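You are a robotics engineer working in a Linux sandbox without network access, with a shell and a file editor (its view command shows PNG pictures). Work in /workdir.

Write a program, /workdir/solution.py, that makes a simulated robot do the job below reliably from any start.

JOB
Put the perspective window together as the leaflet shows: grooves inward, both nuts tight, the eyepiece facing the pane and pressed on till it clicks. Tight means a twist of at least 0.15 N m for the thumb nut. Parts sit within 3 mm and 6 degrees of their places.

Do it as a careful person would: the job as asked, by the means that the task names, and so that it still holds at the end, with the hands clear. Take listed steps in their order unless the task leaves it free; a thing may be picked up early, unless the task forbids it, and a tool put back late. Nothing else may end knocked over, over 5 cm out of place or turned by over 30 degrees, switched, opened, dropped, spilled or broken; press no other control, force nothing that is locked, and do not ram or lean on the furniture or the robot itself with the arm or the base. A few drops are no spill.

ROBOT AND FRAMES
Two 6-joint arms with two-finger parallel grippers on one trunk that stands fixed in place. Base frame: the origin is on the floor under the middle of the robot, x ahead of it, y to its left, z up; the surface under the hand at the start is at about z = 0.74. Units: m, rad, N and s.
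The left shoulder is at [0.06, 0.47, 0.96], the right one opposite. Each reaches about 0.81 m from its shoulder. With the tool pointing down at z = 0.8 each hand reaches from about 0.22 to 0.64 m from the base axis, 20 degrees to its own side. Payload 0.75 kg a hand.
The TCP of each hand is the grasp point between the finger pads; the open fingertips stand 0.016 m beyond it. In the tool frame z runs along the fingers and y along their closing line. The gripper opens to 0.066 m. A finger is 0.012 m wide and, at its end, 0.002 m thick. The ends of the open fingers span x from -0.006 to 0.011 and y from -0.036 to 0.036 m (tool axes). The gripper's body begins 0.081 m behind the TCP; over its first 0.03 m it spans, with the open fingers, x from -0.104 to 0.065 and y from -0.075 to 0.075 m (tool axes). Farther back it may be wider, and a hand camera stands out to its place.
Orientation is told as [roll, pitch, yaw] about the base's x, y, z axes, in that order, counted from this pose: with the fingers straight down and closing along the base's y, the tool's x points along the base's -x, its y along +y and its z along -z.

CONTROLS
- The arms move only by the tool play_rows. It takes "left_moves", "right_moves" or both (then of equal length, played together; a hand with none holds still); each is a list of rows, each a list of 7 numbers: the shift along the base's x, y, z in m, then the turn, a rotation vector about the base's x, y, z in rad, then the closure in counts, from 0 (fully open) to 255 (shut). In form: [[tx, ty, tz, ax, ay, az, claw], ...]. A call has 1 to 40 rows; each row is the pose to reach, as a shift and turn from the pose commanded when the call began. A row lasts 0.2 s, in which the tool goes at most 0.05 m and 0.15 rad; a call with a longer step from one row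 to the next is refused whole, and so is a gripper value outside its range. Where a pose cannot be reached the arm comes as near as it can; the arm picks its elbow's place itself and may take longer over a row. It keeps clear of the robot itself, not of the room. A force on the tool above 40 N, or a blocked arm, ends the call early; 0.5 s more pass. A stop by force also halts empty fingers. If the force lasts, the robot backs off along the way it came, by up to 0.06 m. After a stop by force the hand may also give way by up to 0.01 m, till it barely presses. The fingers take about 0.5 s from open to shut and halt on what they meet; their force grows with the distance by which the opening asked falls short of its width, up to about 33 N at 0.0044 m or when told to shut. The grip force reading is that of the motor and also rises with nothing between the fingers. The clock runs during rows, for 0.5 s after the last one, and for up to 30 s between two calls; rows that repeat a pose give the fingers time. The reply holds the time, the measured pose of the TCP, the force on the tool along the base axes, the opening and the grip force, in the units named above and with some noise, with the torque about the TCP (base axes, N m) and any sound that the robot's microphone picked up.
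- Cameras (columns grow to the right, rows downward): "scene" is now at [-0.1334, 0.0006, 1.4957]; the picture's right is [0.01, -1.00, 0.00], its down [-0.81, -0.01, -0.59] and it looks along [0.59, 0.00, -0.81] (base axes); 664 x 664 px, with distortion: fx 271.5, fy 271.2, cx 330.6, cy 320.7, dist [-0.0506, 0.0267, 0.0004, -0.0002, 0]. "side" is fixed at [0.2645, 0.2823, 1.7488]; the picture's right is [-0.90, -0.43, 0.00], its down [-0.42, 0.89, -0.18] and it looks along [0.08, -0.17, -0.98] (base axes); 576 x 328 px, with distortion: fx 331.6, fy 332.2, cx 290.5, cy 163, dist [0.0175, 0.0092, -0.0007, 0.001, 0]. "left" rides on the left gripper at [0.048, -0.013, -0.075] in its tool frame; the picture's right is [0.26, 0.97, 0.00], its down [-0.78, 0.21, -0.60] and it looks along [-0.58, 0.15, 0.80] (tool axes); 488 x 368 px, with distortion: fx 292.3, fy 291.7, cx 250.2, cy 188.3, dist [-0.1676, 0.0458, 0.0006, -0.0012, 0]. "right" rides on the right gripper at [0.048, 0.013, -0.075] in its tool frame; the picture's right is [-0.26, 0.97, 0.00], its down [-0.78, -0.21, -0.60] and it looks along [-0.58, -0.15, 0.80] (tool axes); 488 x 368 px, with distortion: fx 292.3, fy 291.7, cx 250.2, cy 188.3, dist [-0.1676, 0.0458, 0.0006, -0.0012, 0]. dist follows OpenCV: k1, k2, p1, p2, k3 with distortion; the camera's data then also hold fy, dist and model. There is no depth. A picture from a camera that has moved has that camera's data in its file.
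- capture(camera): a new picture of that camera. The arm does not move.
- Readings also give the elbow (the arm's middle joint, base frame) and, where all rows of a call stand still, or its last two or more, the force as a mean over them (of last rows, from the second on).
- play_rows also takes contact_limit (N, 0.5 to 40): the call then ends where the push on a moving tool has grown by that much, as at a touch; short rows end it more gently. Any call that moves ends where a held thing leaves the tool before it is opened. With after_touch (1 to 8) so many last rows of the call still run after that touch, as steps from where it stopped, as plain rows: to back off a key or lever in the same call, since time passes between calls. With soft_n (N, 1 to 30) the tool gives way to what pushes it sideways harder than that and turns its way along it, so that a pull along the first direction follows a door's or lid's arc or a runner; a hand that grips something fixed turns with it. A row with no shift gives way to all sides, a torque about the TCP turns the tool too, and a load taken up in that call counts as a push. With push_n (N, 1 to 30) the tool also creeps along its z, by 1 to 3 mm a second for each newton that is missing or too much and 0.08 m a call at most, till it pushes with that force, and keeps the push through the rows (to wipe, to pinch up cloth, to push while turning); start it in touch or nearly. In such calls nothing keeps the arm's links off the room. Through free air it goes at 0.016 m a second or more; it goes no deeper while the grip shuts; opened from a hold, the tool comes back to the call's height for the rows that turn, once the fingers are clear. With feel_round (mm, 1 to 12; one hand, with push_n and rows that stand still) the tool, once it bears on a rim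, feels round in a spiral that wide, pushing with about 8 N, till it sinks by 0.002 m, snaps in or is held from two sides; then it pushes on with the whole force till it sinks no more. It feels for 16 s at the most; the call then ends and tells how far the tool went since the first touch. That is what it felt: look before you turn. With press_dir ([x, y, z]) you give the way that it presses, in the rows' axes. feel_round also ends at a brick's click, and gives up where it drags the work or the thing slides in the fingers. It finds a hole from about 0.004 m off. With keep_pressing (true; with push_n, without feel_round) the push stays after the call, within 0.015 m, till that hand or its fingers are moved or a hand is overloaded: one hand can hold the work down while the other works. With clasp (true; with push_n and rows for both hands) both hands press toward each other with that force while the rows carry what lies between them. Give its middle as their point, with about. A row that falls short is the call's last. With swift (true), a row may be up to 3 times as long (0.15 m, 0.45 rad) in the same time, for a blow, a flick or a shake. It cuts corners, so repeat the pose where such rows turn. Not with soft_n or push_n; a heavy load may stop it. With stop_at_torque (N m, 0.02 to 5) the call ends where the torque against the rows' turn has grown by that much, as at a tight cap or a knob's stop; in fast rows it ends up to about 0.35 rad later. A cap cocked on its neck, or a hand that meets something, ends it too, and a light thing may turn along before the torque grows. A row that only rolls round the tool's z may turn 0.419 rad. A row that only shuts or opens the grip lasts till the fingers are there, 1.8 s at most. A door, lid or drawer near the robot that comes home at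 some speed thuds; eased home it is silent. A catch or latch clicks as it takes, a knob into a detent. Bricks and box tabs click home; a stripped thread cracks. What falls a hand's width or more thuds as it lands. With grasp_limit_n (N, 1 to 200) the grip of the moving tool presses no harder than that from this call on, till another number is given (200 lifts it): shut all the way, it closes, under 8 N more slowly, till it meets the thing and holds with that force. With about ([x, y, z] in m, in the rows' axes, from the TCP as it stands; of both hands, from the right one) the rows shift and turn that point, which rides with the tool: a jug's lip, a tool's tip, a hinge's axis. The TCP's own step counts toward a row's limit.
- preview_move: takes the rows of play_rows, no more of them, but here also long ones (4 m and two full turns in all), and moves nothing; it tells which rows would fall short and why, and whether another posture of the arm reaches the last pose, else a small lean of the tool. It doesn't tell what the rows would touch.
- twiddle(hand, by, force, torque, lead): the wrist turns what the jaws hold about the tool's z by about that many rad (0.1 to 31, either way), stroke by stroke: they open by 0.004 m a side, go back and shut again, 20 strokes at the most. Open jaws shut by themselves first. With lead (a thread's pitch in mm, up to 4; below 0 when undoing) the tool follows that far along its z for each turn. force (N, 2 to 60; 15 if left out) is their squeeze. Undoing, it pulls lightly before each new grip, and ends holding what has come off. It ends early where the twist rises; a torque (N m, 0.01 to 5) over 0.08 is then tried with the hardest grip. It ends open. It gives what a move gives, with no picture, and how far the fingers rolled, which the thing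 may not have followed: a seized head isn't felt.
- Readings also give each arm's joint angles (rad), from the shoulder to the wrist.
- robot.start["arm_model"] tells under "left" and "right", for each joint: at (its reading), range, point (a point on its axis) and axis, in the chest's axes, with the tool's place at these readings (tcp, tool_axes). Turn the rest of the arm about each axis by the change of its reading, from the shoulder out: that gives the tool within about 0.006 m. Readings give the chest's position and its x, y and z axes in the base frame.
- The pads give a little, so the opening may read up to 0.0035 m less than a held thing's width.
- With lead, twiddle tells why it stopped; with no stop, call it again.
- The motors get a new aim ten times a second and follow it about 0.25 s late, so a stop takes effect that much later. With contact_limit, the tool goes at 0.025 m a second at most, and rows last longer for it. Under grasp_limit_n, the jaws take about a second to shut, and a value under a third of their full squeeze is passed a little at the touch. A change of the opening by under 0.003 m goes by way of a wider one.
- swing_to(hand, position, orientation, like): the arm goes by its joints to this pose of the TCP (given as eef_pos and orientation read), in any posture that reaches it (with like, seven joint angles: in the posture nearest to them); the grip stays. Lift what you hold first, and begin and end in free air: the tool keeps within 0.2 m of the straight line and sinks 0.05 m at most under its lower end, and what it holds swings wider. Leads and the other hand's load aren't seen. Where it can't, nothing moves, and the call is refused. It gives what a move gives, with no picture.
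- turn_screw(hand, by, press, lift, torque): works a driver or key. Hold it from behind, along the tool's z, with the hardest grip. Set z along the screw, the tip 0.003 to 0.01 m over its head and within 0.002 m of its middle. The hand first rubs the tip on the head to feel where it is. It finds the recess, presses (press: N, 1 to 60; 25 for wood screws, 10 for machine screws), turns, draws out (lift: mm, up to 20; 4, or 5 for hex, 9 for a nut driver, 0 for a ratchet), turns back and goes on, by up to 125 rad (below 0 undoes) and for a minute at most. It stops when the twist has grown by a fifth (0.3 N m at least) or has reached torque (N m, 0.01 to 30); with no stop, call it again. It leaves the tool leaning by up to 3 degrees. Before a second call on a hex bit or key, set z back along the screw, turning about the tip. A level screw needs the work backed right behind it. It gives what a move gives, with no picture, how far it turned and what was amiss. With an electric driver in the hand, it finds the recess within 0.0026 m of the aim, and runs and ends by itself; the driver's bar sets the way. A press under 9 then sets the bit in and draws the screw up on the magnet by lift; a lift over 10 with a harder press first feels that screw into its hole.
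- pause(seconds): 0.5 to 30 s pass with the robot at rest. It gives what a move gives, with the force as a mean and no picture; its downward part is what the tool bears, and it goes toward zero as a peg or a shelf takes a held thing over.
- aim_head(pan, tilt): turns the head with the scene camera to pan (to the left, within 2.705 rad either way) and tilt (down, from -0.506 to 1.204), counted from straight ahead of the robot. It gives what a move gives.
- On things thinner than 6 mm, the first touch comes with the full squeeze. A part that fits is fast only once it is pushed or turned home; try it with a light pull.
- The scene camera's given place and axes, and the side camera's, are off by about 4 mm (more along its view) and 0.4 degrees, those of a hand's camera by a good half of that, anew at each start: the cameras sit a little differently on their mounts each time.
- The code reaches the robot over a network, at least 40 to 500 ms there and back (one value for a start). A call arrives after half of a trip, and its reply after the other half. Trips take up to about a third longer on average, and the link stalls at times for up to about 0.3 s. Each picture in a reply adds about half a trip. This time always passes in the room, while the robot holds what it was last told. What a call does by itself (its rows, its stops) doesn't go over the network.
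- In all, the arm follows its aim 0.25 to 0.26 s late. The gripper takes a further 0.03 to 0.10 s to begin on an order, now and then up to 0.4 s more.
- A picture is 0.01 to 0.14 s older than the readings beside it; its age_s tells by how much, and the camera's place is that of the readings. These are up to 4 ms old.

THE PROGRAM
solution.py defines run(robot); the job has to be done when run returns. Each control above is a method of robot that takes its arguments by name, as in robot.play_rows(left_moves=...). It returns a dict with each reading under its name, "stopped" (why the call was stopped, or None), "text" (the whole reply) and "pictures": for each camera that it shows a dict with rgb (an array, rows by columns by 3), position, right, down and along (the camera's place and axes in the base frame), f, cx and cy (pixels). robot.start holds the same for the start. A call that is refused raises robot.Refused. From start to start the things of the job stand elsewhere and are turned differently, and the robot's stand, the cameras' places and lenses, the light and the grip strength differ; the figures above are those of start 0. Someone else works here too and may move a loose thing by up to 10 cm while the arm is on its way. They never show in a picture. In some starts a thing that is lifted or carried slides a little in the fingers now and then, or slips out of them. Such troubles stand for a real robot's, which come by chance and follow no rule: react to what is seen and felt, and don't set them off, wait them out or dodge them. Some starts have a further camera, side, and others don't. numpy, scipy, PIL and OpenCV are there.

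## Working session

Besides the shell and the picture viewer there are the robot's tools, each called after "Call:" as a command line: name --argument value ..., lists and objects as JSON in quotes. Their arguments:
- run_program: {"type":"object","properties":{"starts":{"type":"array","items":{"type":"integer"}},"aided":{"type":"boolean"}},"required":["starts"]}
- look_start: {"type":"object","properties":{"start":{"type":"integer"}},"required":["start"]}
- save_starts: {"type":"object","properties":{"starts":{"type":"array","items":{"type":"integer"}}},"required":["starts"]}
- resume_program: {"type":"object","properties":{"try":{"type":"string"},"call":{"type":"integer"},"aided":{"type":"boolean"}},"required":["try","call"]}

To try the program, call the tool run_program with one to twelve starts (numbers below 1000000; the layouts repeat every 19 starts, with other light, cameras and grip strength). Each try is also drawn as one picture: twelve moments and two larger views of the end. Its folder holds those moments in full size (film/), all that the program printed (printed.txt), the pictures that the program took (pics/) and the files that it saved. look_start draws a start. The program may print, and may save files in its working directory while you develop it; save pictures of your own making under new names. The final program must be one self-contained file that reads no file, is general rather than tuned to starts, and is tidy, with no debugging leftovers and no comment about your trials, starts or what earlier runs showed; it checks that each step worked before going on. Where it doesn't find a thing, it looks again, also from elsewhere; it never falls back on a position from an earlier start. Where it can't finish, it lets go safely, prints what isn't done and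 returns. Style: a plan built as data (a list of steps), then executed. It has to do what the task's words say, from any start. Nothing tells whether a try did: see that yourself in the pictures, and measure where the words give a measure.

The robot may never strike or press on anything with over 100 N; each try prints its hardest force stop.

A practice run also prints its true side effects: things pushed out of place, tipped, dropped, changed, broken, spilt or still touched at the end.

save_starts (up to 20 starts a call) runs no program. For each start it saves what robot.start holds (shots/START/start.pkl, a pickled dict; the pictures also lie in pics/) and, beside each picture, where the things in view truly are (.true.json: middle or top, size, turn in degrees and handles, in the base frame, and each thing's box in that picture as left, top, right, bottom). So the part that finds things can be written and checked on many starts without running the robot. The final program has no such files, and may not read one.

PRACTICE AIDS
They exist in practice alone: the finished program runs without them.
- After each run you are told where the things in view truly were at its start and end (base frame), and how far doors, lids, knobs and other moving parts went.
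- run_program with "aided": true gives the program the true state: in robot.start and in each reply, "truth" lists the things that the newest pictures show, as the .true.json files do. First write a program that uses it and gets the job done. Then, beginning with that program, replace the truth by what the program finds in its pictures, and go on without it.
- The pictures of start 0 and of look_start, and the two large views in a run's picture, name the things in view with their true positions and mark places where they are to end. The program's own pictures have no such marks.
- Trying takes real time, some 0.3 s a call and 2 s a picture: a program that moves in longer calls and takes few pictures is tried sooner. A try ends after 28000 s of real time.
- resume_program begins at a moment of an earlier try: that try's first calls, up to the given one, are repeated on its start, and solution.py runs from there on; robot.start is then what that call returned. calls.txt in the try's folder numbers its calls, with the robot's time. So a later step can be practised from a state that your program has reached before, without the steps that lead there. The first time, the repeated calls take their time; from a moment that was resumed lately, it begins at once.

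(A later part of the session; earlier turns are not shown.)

```bash
cd /workdir && ls && wc -l src/*.py
```

```text
bak
dev
pics
runs
shots
solution.py
src
start0
   130 src/01_geometry.py
    68 src/02_kinematics.py
   126 src/03_shape.py
   113 src/04_parts.py
   133 src/05_view.py
   226 src/06_world.py
   184 src/07_arm.py
   115 src/08_search.py
   247 src/09_job.py
   180 src/10_hands.py
   253 src/11_fitting.py
   252 src/12_layout.py
   141 src/13_plan.py
  2168 total
```

```bash
cd /workdir && cat dev/build.sh dev/full.py dev/clean.sh && head -c 600 solution.py && tail -n 60 solution.py
```

```text
#!/bin/bash
# build.sh script [checkpoint file]  -> solution.py (dev build)
cd /workdir; cat src/*.py dev/aid.py $1 > solution.py
python - "$2" <<'P' >> solution.py
import sys,zlib,base64,re
f=sys.argv[1]
print('CK=',repr((base64.b85encode(zlib.compress(open(f,'rb').read())),int(re.search(r'ck_(\d+)_',f)[1]),re.search(r'ck_\d+_(.*)\.pkl',f)[1])) if f else None)
P
python -c "import solution"
import time as _t
def truthline(job):
    try: t=truths(job.robot.capture(camera='scene')['truth'])
    except Exception as e: return 'no truth'
    if 'base' not in t: return 'no base'
    out=f"base {t['base'][:2,3]*1000} {np.degrees(yaw_of(t['base'])):.0f} est {between(t['base'],job.world.where('base'))[[0,1,5]]*1000}"
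    for seat in list(job.fitted)[-1:]:
        k,m=SEATS[seat]; c=[between(t['base']@m,v) for n,v in t.items() if n.rstrip(' 12')==k]
        if c: d=min(c,key=lambda d:norm(d[:3])); out+=f" {seat} {d[:3]*1000} {np.degrees(d[5]):.0f}"
    return out
def run(robot):
  t0=_t.time()
  try:
    job=restore(robot,*CK[:2]) if CK else Job(Counted(robot))
    if CK:
        job.done={s for s in PLAN if s.title in getattr(job,'done',()) or not hasattr(job,'failures') and (s.seat in job.fitted or s in PLAN[:2])}; job.failures=Counter(); job.upset=getattr(job,'upset',False)
    while pending(job):
        step=pending(job)[0]; k=PLAN.index(step)
        if job.failures[step]>=ATTEMPTS or k>STOP: break
        d,f=job.done,job.failures; job.done,job.failures={s.title for s in d},None; checkpoint(job,str(k)); job.done,job.failures=d,f
        attempt(job,step); print('**',step.title,step in job.done,truthline(job),f'real {_t.time()-t0:.0f} cpu {_t.process_time():.0f}')
    print('not done' if pending(job) else 'The perspective window is done',k,'t',job.reply['t'])
    if pending(job) and STOP==99: let_go(job)
  finally: savelog()
STOP=99; ATTEMPTS=4
#!/bin/bash
# final build
cd /workdir; cat src/*.py | grep -v '# dev$' | python -c "import sys; print(sys.stdin.read().rstrip())" > solution.py; python -c "import solution" && wc -l solution.py
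"""Puts the perspective window together.

Every picture is matched against edge models of the parts. One Kalman filter holds the
poses of the parts together with each arm's joint offsets and camera mount, so the hands
are steered by where they truly are and not by where they are read.
"""
import functools
import itertools
from collections import Counter
from dataclasses import dataclass

import cv2
import numpy as np
from scipy.spatial import ConvexHull
from scipy.spatial.distance import cdist
from scipy.spatial.transform import Rotation

TABLE = 0.74
SIDES = ('left', 'right')
MATE = {'left': def aided_init(job):
    tr=truths(job.robot.start['truth'])
    for n in job.world.things:
        if n in tr: job.world.put(n,None,tr[n],(.001,.001,.0001,.001,.001,.01))
    for n,t in job.world.things.items():
        if t.kind in RESTS and n in tr and RESTS[t.kind] in tr: job.world.put(n,RESTS[t.kind],inv(tr[RESTS[t.kind]])@tr[n],(.001,.001,.0002,.005,.005,.01))
    return tr
def rel(job,name,seat): return between(job.world.where('base')@seat,job.world.where(name))*1000
def truerel(job,name,seat):
    t=truths(job.robot.capture(camera='scene')['truth']); k=name.rstrip(' 12')
    return min((between(t['base']@seat,m)*1000 for n,m in t.items() if n.startswith(k)),key=lambda d:norm(d[:3]))
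def brief(seen,*names): return ' '.join(f"{n}:{seen[n]['fit']:.2f}/{seen[n]['surprise']:.0f}" if n in seen else n+':-' for n in names)

class Counted:
    def __init__(self,robot,n=0): self.r=robot; self.n=n; self.start=robot.start; self.Refused=robot.Refused
    def __getattr__(self,k):
        def f(**kw):
            self.n+=1; return getattr(self.r,k)(**kw)
        return f
def checkpoint(job,tag):
    r=job.robot; job.robot=None; views=job.views; reply=job.reply; job.reply={k:v for k,v in reply.items() if k not in('pictures','truth')}
    d=dict(job.__dict__); d.pop('views'); d.pop('world'); d['arms']={s:{k:v for k,v in a.__dict__.items() if k not in('job','world')} for s,a in job.arms.items()}
    d['w']={k:v for k,v in job.world.__dict__.items() if k!='things'}; d['things']={n:{k:v for k,v in t.__dict__.items() if k!='shape'} for n,t in job.world.things.items()}
    d['lens']={s:dict(f=v.focal[0],fy=v.focal[1],cx=v.centre[0],cy=v.centre[1],dist=v.dist,size=tuple(v.size)) for s,v in views.items()}
    pickle.dump(d,open(f'ck_{r.n}_{tag.replace(" ","")}.pkl','wb')); job.robot=r; job.reply=reply; print('== checkpoint',tag,'call',r.n,'t',reply['t'])
def restore(robot,blob,n):
    import base64,zlib
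    d=pickle.loads(zlib.decompress(base64.b85decode(blob))); job=Job.__new__(Job); job.world=w=World(THINGS); w.__dict__.update(d.pop('w'))
    for k,t in d.pop('things').items(): w.things[k].__dict__.update({a:b for a,b in t.items() if a!='core'})
    arms=d.pop('arms'); lens=d.pop('lens'); job.__dict__.update(d); job.robot=Counted(robot,n); job.arms={s:Arm(job,s) for s in SIDES}
    for s in SIDES: job.arms[s].adrift=False; job.arms[s].__dict__.update(arms[s])
    job.clicks=0; job.reply=robot.start; job.chance=np.random.default_rng(0)
    job.views={s:View(s,dict(l,rgb=np.zeros((l['size'][1],l['size'][0],3),np.uint8),position=(0,0,0),right=(1,0,0),down=(0,1,0),along=(0,0,1))) for s,l in lens.items()}
    return job
import time as _t
def truthline(job):
    try: t=truths(job.robot.capture(camera='scene')['truth'])
    except Exception as e: return 'no truth'
    if 'base' not in t: return 'no base'
    out=f"base {t['base'][:2,3]*1000} {np.degrees(yaw_of(t['base'])):.0f} est {between(t['base'],job.world.where('base'))[[0,1,5]]*1000}"
    for seat in list(job.fitted)[-1:]:
        k,m=SEATS[seat]; c=[between(t['base']@m,v) for n,v in t.items() if n.rstrip(' 12')==k]
        if c: d=min(c,key=lambda d:norm(d[:3])); out+=f" {seat} {d[:3]*1000} {np.degrees(d[5]):.0f}"
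    return out
def run(robot):
  t0=_t.time()
  try:
    job=restore(robot,*CK[:2]) if CK else Job(Counted(robot))
    if CK:
        job.done={s for s in PLAN if s.title in getattr(job,'done',()) or not hasattr(job,'failures') and (s.seat in job.fitted or s in PLAN[:2])}; job.failures=Counter(); job.upset=getattr(job,'upset',False)
    while pending(job):
        step=pending(job)[0]; k=PLAN.index(step)
        if job.failures[step]>=ATTEMPTS or k>STOP: break
        d,f=job.done,job.failures; job.done,job.failures={s.title for s in d},None; checkpoint(job,str(k)); job.done,job.failures=d,f
        attempt(job,step); print('**',step.title,step in job.done,truthline(job),f'real {_t.time()-t0:.0f} cpu {_t.process_time():.0f}')
    print('not done' if pending(job) else 'The perspective window is done',k,'t',job.reply['t'])
    if pending(job) and STOP==99: let_go(job)
  finally: savelog()
STOP=99; ATTEMPTS=4
CK= None
```

```bash
cd /workdir && cat src/01_geometry.py src/02_kinematics.py src/04_parts.py
```

```text
"""Puts the perspective window together.

Every picture is matched against edge models of the parts. One Kalman filter holds the
poses of the parts together with each arm's joint offsets and camera mount, so the hands
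are steered by where they truly are and not by where they are read.
"""
import functools
import itertools
from collections import Counter
from dataclasses import dataclass

import cv2
import numpy as np
from scipy.spatial import ConvexHull
from scipy.spatial.distance import cdist
from scipy.spatial.transform import Rotation

TABLE = 0.74
SIDES = ('left', 'right')
MATE = {'left': 'right', 'right': 'left'}
UP = np.array([0.0, 0.0, 1.0])
FINGERS_DOWN = np.diag([-1.0, 1.0, -1.0])


class Trouble(Exception):
    """A step did not work out."""


# ---------------------------------------------------------------- poses

def rot(vector):
    return cv2.Rodrigues(np.array(vector, float))[0]


def rotvec(matrix):
    return Rotation.from_matrix(matrix[:3, :3]).as_rotvec()


def pose(place=(0, 0, 0), axes=None):
    m = np.eye(4)
    m[:3, 3] = place
    if axes is not None:
        m[:3, :3] = axes
    return m


def spin(axis, angle):
    i, j = (axis + 1) % 3, (axis + 2) % 3
    m = np.zeros(np.shape(angle) + (3, 3))
    m[..., axis, axis] = 1
    m[..., i, i] = m[..., j, j] = np.cos(angle)
    m[..., j, i] = np.sin(angle)
    m[..., i, j] = -np.sin(angle)
    return m


def flat(x, y, z, yaw=0.0):
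    """An upright pose, or a stack of them."""
    x, y, yaw = np.broadcast_arrays(x, y, yaw)
    m = np.zeros(x.shape + (4, 4))
    m[..., :3, :3], m[..., 0, 3], m[..., 1, 3], m[..., 2, 3], m[..., 3, 3] = spin(2, yaw), x, y, z, 1
    return m


def turned(count, period=2 * np.pi):
    return flat(0, 0, 0, np.arange(count) * period / count)


def inv(m):
    return pose(-m[:3, :3].T @ m[:3, 3], m[:3, :3].T)


def apply(m, points):
    return np.asarray(points) @ m[:3, :3].T + m[:3, 3]


def apply_each(poses, points):
    return points @ poses[..., :3, :3].swapaxes(-1, -2) + poses[..., None, :3, 3]


def nudge(six):
    return pose(six[:3], rot(six[3:]))


def between(a, b):
    """Shift and turn that lead from pose a to pose b, in the axes of a."""
    m = inv(a) @ b
    return np.r_[m[:3, 3], rotvec(m)]


def blend(a, b, share):
    return a @ nudge(between(a, b) * share)


def raised(m, height):
    return pose((0, 0, height)) @ m


def adjoint(m):
    axes, out = m[:3, :3], np.zeros((6, 6))
    out[:3, :3] = out[3:, 3:] = axes
    out[:3, 3:] = np.cross(m[:3, 3], axes.T).T
    return out


def yaw_of(m):
    return np.arctan2(m[..., 1, 0], m[..., 0, 0])


def bearing(way):
    return np.arctan2(way[..., 1], way[..., 0])


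def wrap(angle, period=2 * np.pi):
    return (angle + period / 2) % period - period / 2


def norm(v):
    return np.linalg.norm(v, axis=-1)


def grid(*ranges):
    return np.stack(np.meshgrid(*(np.arange(*r) for r in ranges)), -1).reshape(-1, len(ranges))


def tool_axes(yaw, lean=0.0):
    """Fingers down, leaning by `lean` toward the direction `yaw` and closing across it."""
    return spin(2, yaw) @ spin(1, -lean) @ FINGERS_DOWN


# ---------------------------------------------------------------- the arms' build

UPPER_ARM, FOREARM, HAND = 0.30585, 0.3000, 0.19975
CRANK = 0.1985
SHOULDER = {'left': np.array([0.06, 0.47, 0.96]), 'right': np.array([0.06, -0.47, 0.96])}
LENS = {'left': (0.048, -0.013, -0.075), 'right': (0.048, 0.013, -0.075)}
JOINT_LOW = np.array([-2.2, -1.5, 0.42, -2.6, 0.25, -2.95])
JOINT_HIGH = np.array([2.2, 1.15, 2.85, 2.6, 2.12, 2.95])
FLANGE = np.array([[0.0, 0, 1], [0, 1, 0], [-1, 0, 0]])
OPEN = 0.066


def chain(side, q):
    """Elbow, wrist, tool pose and the six joint axes; q may be a stack of postures."""
    q = np.asarray(q)
    waist = spin(2, q[..., 0])
    upper = waist @ spin(1, q[..., 1] + CRANK - np.pi / 2)
    fore = upper @ spin(1, q[..., 2] - CRANK)
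    rolled = fore @ spin(0, q[..., 3])
    bent = rolled @ spin(1, q[..., 4])
    elbow = SHOULDER[side] + upper[..., 0] * UPPER_ARM
    wrist = elbow + fore[..., 0] * FOREARM
    tool = np.zeros(q.shape[:-1] + (4, 4))
    tool[..., :3, :3] = bent @ spin(0, q[..., 5]) @ FLANGE
    tool[..., :3, 3] = wrist + bent[..., 0] * HAND
    tool[..., 3, 3] = 1
    axes = (waist[..., 2], waist[..., 1], waist[..., 1], fore[..., 0], rolled[..., 1], bent[..., 0])
    return elbow, wrist, tool, axes


def forward(side, q):
    return chain(side, q)[2]


def joint_twists(side, q):
    elbow, wrist, _, axes = chain(side, q)
    points = (SHOULDER[side], SHOULDER[side], elbow, wrist, wrist, wrist)
    return np.vstack([np.cross(points, axes).T, np.transpose(axes)])


def solve(side, tool):
    """The elbow-up posture for a tool pose, or for a stack of them."""
    w = tool[..., :3, 3] - tool[..., :3, 2] * HAND - SHOULDER[side]
    cos = (np.sum(w * w, -1) - UPPER_ARM ** 2 - FOREARM ** 2) / (2 * UPPER_ARM * FOREARM)
    bend = np.arccos(np.clip(cos, -1, 1))
    waist = np.arctan2(w[..., 1], w[..., 0])
    rise = (np.arctan2(w[..., 2], norm(w[..., :2]))
            + np.arctan2(FOREARM * np.sin(bend), UPPER_ARM + FOREARM * np.cos(bend)))
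    m = spin(1, rise - bend) @ spin(2, -waist) @ tool[..., :3, :3]
    roll = np.arctan2(m[..., 1, 2], -m[..., 2, 2])
    pitch = np.arccos(np.clip(m[..., 0, 2], -1, 1))
    m = spin(1, -pitch) @ spin(0, -roll) @ m
    return np.stack([waist, np.pi / 2 - rise - CRANK, bend + CRANK, roll, pitch,
                     np.arctan2(m[..., 2, 1], m[..., 1, 1])], -1)


def slack(q):
    """How far a posture is from the nearest joint limit; negative when out of reach."""
    return np.minimum(q - JOINT_LOW, JOINT_HIGH - q).min(-1)


def strain(q):
    """A cost that grows as a posture nears its limits, and is infinite beyond them."""
    gaps = np.minimum(q - JOINT_LOW, JOINT_HIGH - q)
    cost = np.sum((1 - gaps / [0.3, 0.3, 0.5, 0.3, 0.35, 0.3]).clip(0) ** 2, -1) + 0.1 * q[..., 3] ** 2 + 0.02 * q[..., 5] ** 2
    return np.where(gaps.min(-1) > 0, cost, np.inf)


BASE_TOP, MORTISE_X, MORTISE_Y, SIGHT_Y = 0.022, 0.076, 0.048, -0.052
TENON, UPRIGHT_TOP, STUD_TOP, STUD_X = 0.014, 0.134, 0.155, -0.003
STUD_SPREAD = MORTISE_X - STUD_X
PANE_HEIGHT, RAIL_THICK, NUT_HEIGHT, POST_TOP, PIN_TOP = 0.119, 0.010, 0.014, 0.048, 0.058


def base_shape():
    s = Shape().box(span(0.105), span(0.078), (0, BASE_TOP))
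    s.rect(span(0.008), span(0.040), BASE_TOP + 0.0002, dark=-1)
    s.rect(span(0.00525), span(0.00525, SIGHT_Y), BASE_TOP, 0.0015, 1)
    for x in span(MORTISE_X):
        s.rect(span(0.00675, x), span(0.00675, MORTISE_Y), BASE_TOP, 0.0015, 1)
    return s


def upright_shape():
    """The groove is in the face toward +x."""
    s = Shape().block(span(0.01), span(0.01), (TENON, UPRIGHT_TOP)).box(span(0.0065), span(0.0065), (0, TENON), 0.002)
    s.rect(span(0.01), span(0.01), TENON, 0.002)
    top = ((0.01, 0.004), (0.01, 0.01), (-0.01, 0.01), (-0.01, -0.01), (0.01, -0.01), (0.01, -0.004), (0.003, -0.004), (0.003, 0.004))
    s.loop([(x, y, UPRIGHT_TOP) for x, y in top], 0.0015)
    for sign in (1, -1):
        s.line((0.01, sign * 0.0023, TENON), (0.01, sign * 0.0023, UPRIGHT_TOP - 0.008), darker=(0, -sign, 0))
        for x in span(0.01):
            s.line((x, sign * 0.01, TENON), (x, sign * 0.01, UPRIGHT_TOP))
    return s.rod((STUD_X, 0, UPRIGHT_TOP), 0.0029, STUD_TOP - UPRIGHT_TOP, count=10, rims=(1,))


def pane_shape():
    s = Shape(0.006).box(span(0.0725), span(0.002), (0, PANE_HEIGHT))
    for k in range(-3, 4):
        s.bar((0.02 * k, 0, 0.001), (0.02 * k, 0, PANE_HEIGHT - 0.001), (0.0006, 0.0021, 0))
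    for z in PANE_HEIGHT / 2 + 0.02 * np.arange(-2, 3):
        s.bar((-0.07, 0, z), (0.07, 0, z), (0, 0.0021, 0.0006))
    return s


def rail_shape():
    s = Shape().box(span(0.092), span(0.01), (0, RAIL_THICK), 0.0025)
    for x in span(MORTISE_X - STUD_X):
        s.ring((x, 0, RAIL_THICK), 0.00375, count=14, dark=1)
    return s


def rest_shape():
    s = Shape().box(span(0.07), span(0.022), (0, 0.004))
    for x in span(0.05):
        s.box(span(0.005, x), span(0.022), (0.004, 0.014))
    return s


def post_shape():
    s = Shape(0.0015).box(span(0.008), span(0.008), (TENON, POST_TOP)).box(span(0.005), span(0.005), (0, TENON))
    return s.rod((0, 0, POST_TOP), 0.004, 0.009, count=16)


def eyepiece_shape():
    """The disc faces along y."""
    return Shape().rod((0, 0, 0), 0.009, 0.013, count=30).rod((0, -0.003, 0.026), 0.014, 0.006, axis=1, count=44)


def nut_shape():
    s = Shape().rod((0, 0, 0.004), 0.0125, NUT_HEIGHT - 0.004, count=44).block(span(0.006), span(0.006), (0, 0.004))
    return s.ring((0, 0, NUT_HEIGHT), 0.003, count=14, dark=1)


def leaflet_shape():
    """A board that leans back from its foot toward +y."""
    s = Shape()
    for k in range(9):
        s.block(span(0.21), (0.015 * k, 0.015 * k + 0.02), (0.03 * k, 0.03 * k + 0.03))
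    return s


SHAPES = {'leaflet': leaflet_shape(), 'base': base_shape(), 'upright': upright_shape(), 'pane': pane_shape(), 'rail': rail_shape(),
          'nut': nut_shape(), 'post': post_shape(), 'eyepiece': eyepiece_shape(), 'rail rest': rest_shape(),
          'upright holder': Shape().box(span(0.08), span(0.04), (0, 0.022)).rect(span(0.00675, 0.055), span(0.00675), 0.022, 0.0015, 1),
          'pane holder': Shape().box(span(0.085), span(0.04), (0, 0.026))}


def finger_shape(sign):
    s = Shape()
    for sections in ((((-0.0055, 0.0075), (0, 0.003), 0.0165), ((-0.021, 0.02), (0.003, 0.024), -0.036)),
                     (((-0.02, 0.023), (0.004, 0.028), -0.034), ((-0.024, 0.027), (0.007, 0.031), -0.043),
                      ((-0.024, 0.021), (0.003, 0.031), -0.072))):
        s.hull([(x, sign * y, z) for xs, ys, z in sections for x in xs for y in ys])
    return s


FINGERS = {sign: finger_shape(sign) for sign in (1, -1)}
PALM = (Shape().block(span(0.024), span(0.079), (-0.098, -0.072)).block((-0.11, -0.02), span(0.032), (-0.14, -0.088))
        .block(span(0.03), span(0.03), (-0.23, -0.098)).block((0.02, 0.06), span(0.026), (-0.096, -0.074)))
TRUNK = Shape().block((-0.3, 0.182), span(0.6), (0.78, 0.832))
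for middle in span(0.47):
    TRUNK.block(span(0.085, 0.06), span(0.085, middle), (0.832, 0.93))


def hand_shapes(width, whole):
    """What of a hand can cover things in a picture, with poses in the tool's frame."""
    return [(shape, pose((0, sign * width / 2, 0))) for sign, shape in FINGERS.items()] + [(PALM, np.eye(4))] * whole


def hand_balls(width):
    """Balls that fill a hand: rows of centre and radius in the tool's frame."""
    balls = [(x, y, -0.085, 0.017) for x in span(0.012) for y in np.linspace(-0.066, 0.066, 7)]
    balls += [(0.048, y, -0.085, 0.015) for y in span(0.013)] + [(-0.082, y, -0.11, 0.028) for y in span(0.012)]
    balls += [(-0.045, 0, -0.122, 0.03), (0, 0, -0.122, 0.032), (0, 0, -0.16, 0.036)]
    for z, half, thick in ((0.015, 0.007, 0.003), (0.007, 0.007, 0.006), (-0.002, 0.008, 0.009), (-0.014, 0.01, 0.014),
                           (-0.028, 0.013, 0.022), (-0.043, 0.014, 0.03), (-0.06, 0.011, 0.03)):
        balls += [(x, y, z, thick / 2) for x in span(half, 0.002) for y in span((width + thick) / 2)]
    return np.array(balls)
```

```bash
cd /workdir && cat src/06_world.py src/07_arm.py
```

```text
# ---------------------------------------------------------------- what is known

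SMALL = 0.02
JOINT_ERROR = np.array([0.018, 0.012, 0.016, 0.035, 0.04, 0.045])


class Thing:
    """A part or fixture. It rides on its parent: None (the room), a hand's name or another thing."""

    def __init__(self, name):
        self.name, self.kind = name, name.rstrip(' 12')
        self.shape = SHAPES[self.kind]
        self.core = self.shape.core(80)
        self.small = norm(self.core[:, :2]).max() < SMALL and self.kind != 'upright'
        self.parent, self.anchor, self.found = None, np.eye(4), False
        self.vague = False  # found by its colour, with its turn still unknown


class World:
    """Kalman filter over joint offsets, camera mounts and the poses of things."""

    def __init__(self, things):
        self.things = {name: Thing(name) for name in things}
        keys = ['left', 'right', 'left lens', 'right lens', 'scene lens', 'shake', *self.things]
        self.slot = {key: slice(6 * i, 6 * i + 6) for i, key in enumerate(keys)}
        self.x, self.cov = np.zeros(6 * len(keys)), np.zeros((6 * len(keys),) * 2)
        self.readings, self.widths, self.mounts = {}, {}, {}
        for side in SIDES:
            self.forget(side, JOINT_ERROR)
            self.forget(side + ' lens', (0.0018, 0.0018, 0.003, 0.004, 0.004, 0.004))
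        self.forget('scene lens', (0.004, 0.004, 0.008, 0.007, 0.007, 0.007))

    def forget(self, key, sigma):
        s = self.slot[key]
        self.x[s] = self.cov[s, :] = self.cov[:, s] = 0
        self.loosen(key, sigma)

    def loosen(self, key, sigma):
        s = self.slot[key]
        self.cov[s, s] += np.diag(np.square(sigma))

    def unsettle(self, name, about, sigma):
        """A thing may have shifted and turned by sigma, in the axes and about the origin of a pose in the room."""
        s, lever = self.slot[name], adjoint(inv(self.where(name)) @ about)
        self.cov[s, s] += lever @ np.diag(np.square(sigma)) @ lever.T

    def offsets(self, side):
        return self.x[self.slot[side]]

    def frame(self, key):
        """Pose of a hand or thing in the room, and its twist per unit of each unknown."""
        if key is None:
            return np.eye(4), np.zeros((6, len(self.x)))
        if key in SIDES:
            q = self.readings[key] + self.offsets(key)
            jac = np.zeros((6, len(self.x)))
            jac[:, self.slot[key]] = joint_twists(key, q)
            return forward(key, q), jac
        thing = self.things[key]
        return self.extend(*self.frame(thing.parent), thing.anchor, key)

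    def extend(self, m, jac, anchor, key):
        m = m @ anchor @ nudge(self.x[self.slot[key]])
        jac[:, self.slot[key]] += adjoint(m)
        return m, jac

    def root(self, name):
        parent = self.things[name].parent
        return self.root(parent) if parent in self.things else name

    def known(self):
        return [t for t in self.things.values() if self.things[self.root(t.name)].found]

    def unfound(self):
        return [t.name for t in self.things.values() if t.parent is None and not t.found]

    def missing(self):
        """The things that are not found but needed, which an emptied holder is not."""
        laden = {t.parent for t in self.things.values()}
        return [name for name in self.unfound() if name in laden or not name.endswith(('holder', 'rest'))]

    def lose(self, name):
        self.things[name].parent, self.things[name].found = None, False

    def where(self, key):
        return self.frame(key)[0]

    def eye(self, view):
        if view.camera in SIDES:
            lens = self.extend(*self.frame(view.camera), self.mounts[view.camera], view.camera + ' lens')
        else:
            lens = self.extend(*self.frame(None), view.given, 'scene lens')
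        return self.extend(*lens, np.eye(4), 'shake')

    def mount(self, side):
        return self.mounts[side] @ nudge(self.x[self.slot[side + ' lens']])

    @staticmethod
    def relative(a, b):
        return inv(a[0]) @ b[0], adjoint(inv(b[0])) @ (b[1] - a[1])

    def doubt(self, a, b):
        """Standard deviations of b's pose relative to a, in b's axes."""
        jac = self.relative(self.frame(a), self.frame(b))[1]
        return np.sqrt(np.diag(jac @ self.cov @ jac.T))

    def put(self, name, parent, m, sigma):
        """Starts afresh with a thing at pose m on its parent."""
        thing = self.things[name]
        thing.parent, thing.anchor, thing.found = parent, m, True
        self.forget(name, sigma)

    def hand_over(self, name, parent):
        """The thing stays where it is but rides on another parent from now on."""
        m, jac = self.relative(self.frame(parent), self.frame(name))
        s, change = self.slot[name], np.eye(len(self.x))
        change[s] = jac
        self.cov = change @ self.cov @ change.T
        self.things[name].parent, self.things[name].anchor, self.x[s] = parent, m, 0

    def fuse(self, model, measured, info, pull=0.0):
        """Takes in a measured relative pose; model() gives the predicted one and its rates."""
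        before = self.x.copy()
        for _ in range(3):
            m, jac = model()
            gain = self.cov @ jac.T @ np.linalg.inv(np.eye(6) + info @ jac @ self.cov @ jac.T)
            self.x = before + gain @ (pull + info @ (between(m, measured) + jac @ (self.x - before)))
        self.cov = self.cov - gain @ info @ jac @ self.cov
        self.cov = (self.cov + self.cov.T) / 2

    def constrain(self, parent, name, m, sigma):
        """Takes in that a thing lies at m from its parent, as far as sigma says."""
        self.fuse(lambda: self.relative(self.frame(parent), self.frame(name)), m, np.diag(1 / np.square(sigma)))

    def blockers(self, view, but=None, things=True):
        back = inv(self.eye(view)[0])
        found = [(t.shape, back @ self.where(t.name), -0.0002) for t in self.known() if things and t.name != but]
        for side in SIDES:
            tool = back @ self.where(side)
            found += [(shape, tool @ m, 0.001) for shape, m in hand_shapes(self.widths[side], side != view.camera)]
        return found

    def in_sight(self, view):
        """For each known thing, the share of it that a picture shows past the hands."""
        back, hands = inv(self.eye(view)[0]), self.blockers(view, things=False)
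        return {t: view.shows(apply(back @ self.where(t.name), t.core), hands).mean() for t in self.known() if t.kind != 'leaflet'}

    def match(self, view, name, turn=np.eye(4)):
        m, jac = self.relative(self.eye(view), self.frame(name))
        jac = adjoint(inv(turn)) @ jac
        cov = jac @ self.cov @ jac.T + np.diag([1e-9] * 3 + [1e-7] * 3)
        return view.locate(self.things[name].shape, m @ turn, cov, self.blockers(view, name))

    def turn(self, name, turn):
        """Takes a thing's frame to be turned, and keeps what is known about its place."""
        thing, s, change = self.things[name], self.slot[name], np.eye(len(self.x))
        thing.anchor, self.x[s], change[s, s] = thing.anchor @ nudge(self.x[s]) @ turn, 0, adjoint(inv(turn))
        self.cov = change @ self.cov @ change.T

    def accept(self, view, name, found):
        self.fuse(lambda: self.relative(self.eye(view), self.frame(name)), found['pose'], found['info'], found['pull'])

    def foresee(self, view, q, name, against):
        """The variances of a thing's pose against another after a picture from the posture q."""
        side, now = view.camera, self.readings[view.camera]
        wanted = self.relative(self.frame(against), self.frame(name))[1]
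        self.readings[side], cov, keys = q - self.offsets(side), self.cov.copy(), {name, against} & set(self.things)
        for key in keys:
            cov[self.slot[key], self.slot[key]] += np.diag([0.002] * 3 + [0.02] * 3) ** 2
        for key in keys:
            m, jac = self.relative(self.eye(view), self.frame(key))
            points, normals = view.outline(self.things[key].shape, m, self.blockers(view, key), 3)
            if len(points) > 10:
                rows = np.einsum('ni,nij->nj', normals[:, :2], view.rates(m, points)[1])
                info = rows.T @ rows / (0.25 + len(rows) / 120)
                cov = cov - cov @ jac.T @ np.linalg.solve(np.eye(6) + info @ jac @ cov @ jac.T, info @ jac @ cov)
        self.readings[side] = now
        return np.diag(wanted @ cov @ wanted.T)

    def new_picture(self):
        self.forget('shake', (0.0002, 0.0002, 0.0003, 0.001, 0.001, 0.0007))
        for name in self.things:
            self.loosen(name, (0.0001, 0.0001, 0.00003, 0.0003, 0.0003, 0.001))

    # Room to move

    def carried(self, side):
        return [t for t in self.things.values() if t.parent == side]

    def body(self, side, postures, width, load=()):
        """Centres (posture, ball, xyz) and radii of the balls that fill an arm and its load."""
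        elbow, wrist, tool, _ = chain(side, postures)
        balls = np.vstack([hand_balls(width)] + [np.c_[points, 0 * points[:, 0]] for points in load])
        hand = apply_each(tool, balls[:, :3])
        fore = np.linspace(wrist, elbow, 7, axis=1)
        return np.hstack([hand, fore]), np.r_[balls[:, 3], np.full(7, 0.045)]

    def load(self, side):
        back = inv(self.where(side))
        return [apply(back @ self.where(t.name), t.shape.skin()) for t in self.carried(side)]

    def obstacles(self, ignore=()):
        things = [t for t in self.known() if t.name not in ignore and t.parent not in SIDES]
        return [(TRUNK, np.eye(4))] + [(t.shape, self.where(t.name)) for t in things]

    def clearance(self, side, postures, width=None, load=None, obstacles=None, other=None):
        """For each posture, the least gap between the arm with its load and anything else.

        `other` holds the postures of the other arm to keep away from; its present one if left out.
        """
        width = self.widths[side] if width is None else width
        centres, radii = self.body(side, np.reshape(postures, (-1, 6)), width, self.load(side) if load is None else load)
        gaps = centres[..., 2] - TABLE
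        low, high = centres.min((0, 1)), centres.max((0, 1))
        for shape, m in self.obstacles() if obstacles is None else obstacles:
            if norm(np.maximum(low - m[:3, 3], m[:3, 3] - high).clip(0)) < np.abs(shape.boxes).max() * 1.8 + 0.08:
                gaps = np.minimum(gaps, shape.distance(apply(inv(m), centres)))
        gaps = (gaps - radii).min(1)
        mate = MATE[side]
        for q in [self.readings[mate] + self.offsets(mate)] if other is None else other:
            theirs, sizes = self.body(mate, [q], self.widths[mate], self.load(mate))
            apart = cdist(centres.reshape(-1, 3), theirs[0]) - sizes
            gaps = np.minimum(gaps, (apart.min(1).reshape(len(centres), -1) - radii).min(1) - 0.02)
        return gaps


# ---------------------------------------------------------------- moving

STICTION = np.array([0.0055, 0.014, 0.006, 0.003, 0.004, 0.007])
STIFFNESS = np.array([45.0, 210.0, 225.0, 14.0, 40.0, 12.0])
DITHER = (0, -1.5, 1.25, -1.0, 0.75, -0.5, 0.25, 0, 0)  # the first and widest swing goes upward
FREE = np.zeros(3)


class Arm:
    """Drives one arm to true poses, against the sag, give and friction of its joints."""

    def __init__(self, job, side):
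        self.job, self.side, self.world = job, side, job.world
        self.claw, self.aim, self.trim = 0, None, np.zeros(6)
        self.adrift = True  # the pose last commanded is known only roughly

    @property
    def joints(self):
        return self.world.readings[self.side] + self.world.offsets(self.side)

    @property
    def tool(self):
        return self.world.where(self.side)

    @property
    def width(self):
        return self.world.widths[self.side]

    def sag(self, q):
        elbow, wrist, tool, _ = chain(self.side, q)
        levers = np.diff([SHOULDER[self.side], elbow, wrist, tool[:3, 3]], axis=0) @ [np.cos(q[0]), np.sin(q[0]), 0]
        return np.array([0, levers @ [0.055, 0.027, 0.015], levers @ [0, 0.036, 0.015], 0, levers[2] * 0.015, 0])

    def aim_for(self, q):
        return q - self.world.offsets(self.side) - self.sag(q) + self.trim

    def give(self, q, force, point):
        """How far the joints must be led for a point of the tool to push with a force."""
        lever = apply(forward(self.side, q), point)
        return joint_twists(self.side, q).T @ np.r_[force, np.cross(lever, force)] / STIFFNESS

    def relax(self):
        """Commands the pose in which the arm is, so that the command is known and nothing is pushed."""
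        job, self.aim = self.job, self.aim_for(self.joints)
        m = forward(self.side, self.aim)
        angles = Rotation.from_matrix(m[:3, :3] @ FINGERS_DOWN).as_euler('xyz')
        try:
            job.call('swing_to', hand=self.side, position=m[:3, 3].tolist(), orientation=angles.tolist(),
                     like=list(job.reply[self.side + '_joint angles']))
            self.adrift = False
        except job.robot.Refused:
            self.adrift = True

    def rows(self, aims):
        start, self.aim, turn, rows = forward(self.side, self.aim), aims[-1], np.zeros(3), []
        for m in forward(self.side, np.array(aims)):
            short = rotvec(m[:3, :3] @ start[:3, :3].T)
            turn = min(short, short * (1 - 2 * np.pi / max(norm(short), 1e-9)), key=lambda v: norm(v - turn))
            rows.append([*map(float, m[:3, 3] - start[:3, 3]), *map(float, turn), self.claw])
        return rows

    def roll(self, angle, step=0.4, **options):
        """Turns the last joint alone to an angle."""
        end = np.r_[self.aim[:5], angle]
        aims = np.linspace(self.aim, end, int(abs(angle - self.aim[5]) / step) + 2)[1:]
        reply = self.job.call('play_rows', **{self.side + '_moves': self.rows([*aims, end])}, **options)
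        if reply['stopped']:
            self.relax()
        return reply

    def play(self, aims, claw=None, **options):
        """Plays the aims as rows, one for each, or more where the step is too long for one."""
        self.claw = self.claw if claw is None else claw
        postures, last = [], self.aim
        for aim in aims:
            tools = forward(self.side, np.linspace(last, aim, 9))
            shift, turn = norm(np.diff(tools[:, :3, 3], axis=0)), norm(np.diff(tools[:, :3, :3], axis=0).reshape(8, 9))
            count = int(8 * max(shift.max() / 0.044, turn.max() / np.sqrt(2) / 0.135)) + 1
            postures += list(np.linspace(last, aim, count + 1)[1:])
            last = aim
        for first in range(0, len(postures), 40):
            reply = self.job.call('play_rows', **{self.side + '_moves': self.rows(postures[first:first + 40])}, **options)
            if reply['stopped'] or abs(self.aim_for(self.joints) - self.aim).max() > 0.25:
                self.relax()
                break
        return reply

    def lead(self, legs, point=(0, 0, 0), force=FREE):
        """Aims for legs of (tool pose, force, rows): each joint is led by its friction and by what the force takes."""
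        last, q = self.tool, self.joints
        ahead, aims = self.aim - self.aim_for(q) - self.give(q, force, point), []
        for target, push, count in legs:
            for share in np.arange(1, count + 1) / count:
                before, q = q, solve(self.side, blend(last, target, share))
                if slack(q) < -0.12:
                    raise Trouble('a move is out of reach')
                ahead = np.clip(ahead + 4 * (q - before), -STICTION, STICTION)
                aims.append(self.aim_for(q) + ahead + self.give(q, force + (push - force) * share, point))
            last, force = target, push
        return aims

    def work(self, legs, point=(0, 0, 0), force=FREE, **options):
        aims = self.lead(legs, point, force)
        return self.play(aims + aims[-1:], **options)

    def glide(self, target, step=0.01, **options):
        way = between(self.tool, target)
        return self.work([(target, FREE, int(max(norm(way[:3]), 0.2 * norm(way[3:])) / step) + 2)], **options)

    def rise(self, height):
        return self.glide(raised(self.tool, height), 0.005)

    def settle(self, target, within=0.001, point=(0, 0, 0), tries=5):
        """Shakes the friction out of the joints, and corrects till the point of the tool is where it should be."""
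        q = solve(self.side, target)
        for attempt in range(tries):
            self.play([self.aim_for(q) + k * STICTION for k in DITHER])
            miss = norm(apply(self.tool, point) - apply(target, point))
            if miss < within * (1 + attempt / tries):
                break
            if miss > 0.015:
                self.relax()
                raise Trouble('the %s hand is held up' % self.side)
            self.trim = (self.trim + 0.4 * (q - self.joints)).clip(-0.012, 0.012)
        return miss

    def lifted(self, q, height):
        """A posture with the tool higher up, drawn in toward the shoulder as far as reach asks."""
        tool = raised(forward(self.side, q), height)
        inward = np.array([-np.cos(q[0]), -np.sin(q[0]), 0])
        options = solve(self.side, np.array([pose(inward * d) @ tool for d in np.arange(0, 0.2, 0.01)]))
        return options[np.argmax(slack(options) > 0)]

    def route(self, goal, width=None, detours=100, slope=0.2):
        """Postures that lead to the goal without touching anything, with any load kept over the table; or None."""
        world, start = self.world, self.joints
        load, obstacles = world.load(self.side), world.obstacles()
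        ends = forward(self.side, [start, goal])[:, :3, 3]
        room = world.clearance(self.side, [start, goal], width, load, obstacles)

        def free(a, b):
            postures = np.linspace(a, b, int(abs(a - b) @ [0.55, 0.55, 0.4, 0.25, 0.25, 0.1] / 0.02) + 2)
            places = forward(self.side, postures)[:, :3, 3]
            if load and inset(self.job.table, places).min() < min(0.04, inset(self.job.table, ends).min() - 0.01):
                return False
            need = np.minimum((room - 0.004 + slope * cdist(places, ends)).min(1), 0.04 if load else 0.025)
            return slack(b) > -0.1 and (world.clearance(self.side, postures, width, load, obstacles) > need).all()

        if free(start, goal):
            return [goal]
        heights = (0.03, 0.06, 0.1, 0.15, 0.2)
        outs = [start] + [q for q in (self.lifted(start, h) for h in heights) if free(start, q)]
        ins = [goal] + [q for q in (self.lifted(goal, h) for h in heights) if free(goal, q)]
        for i, j in sorted(itertools.product(range(len(outs)), range(len(ins))), key=sum)[1:]:
            if free(outs[i], ins[j]):
                return [outs[i], ins[j], goal]
        rng = np.random.default_rng(0)
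        for _ in range(detours):
            a, b = outs[rng.integers(len(outs))], ins[rng.integers(len(ins))]
            via = a + (b - a) * rng.random(6) + rng.normal((0, -0.45, 0.1, 0, 0, 0), (0.2, 0.3, 0.3, 0.1, 0.3, 0.3))
            via = via.clip(JOINT_LOW, JOINT_HIGH)
            if free(a, via) and free(via, b):
                return [a, via, b, goal]
        return None

    def travel(self, target, claw=0, tail=DITHER):
        """Goes to a pose by a free way. An empty hand opens wide, unless it is told otherwise."""
        goal, claw = solve(self.side, target), 255 if self.world.carried(self.side) else claw
        width = max(self.width, OPEN * (1 - claw / 255))
        route = slack(goal) > -0.05 and (self.route(goal, width) or self.route(goal, width, slope=0.04))
        if not route:
            raise Trouble('no free way for the %s arm' % self.side)
        self.trim *= 0.5
        aims = [self.aim_for(q) for q in route]
        reply = self.play(aims + [aims[-1] + k * STICTION for k in tail], claw)
        if reply['stopped']:
            raise Trouble('the %s arm was stopped: %s' % (self.side, reply['stopped']))
        if self.adrift:
            self.relax()

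    def grip(self, claw, **options):
        return self.play([self.aim] * 3, claw, **options)
```

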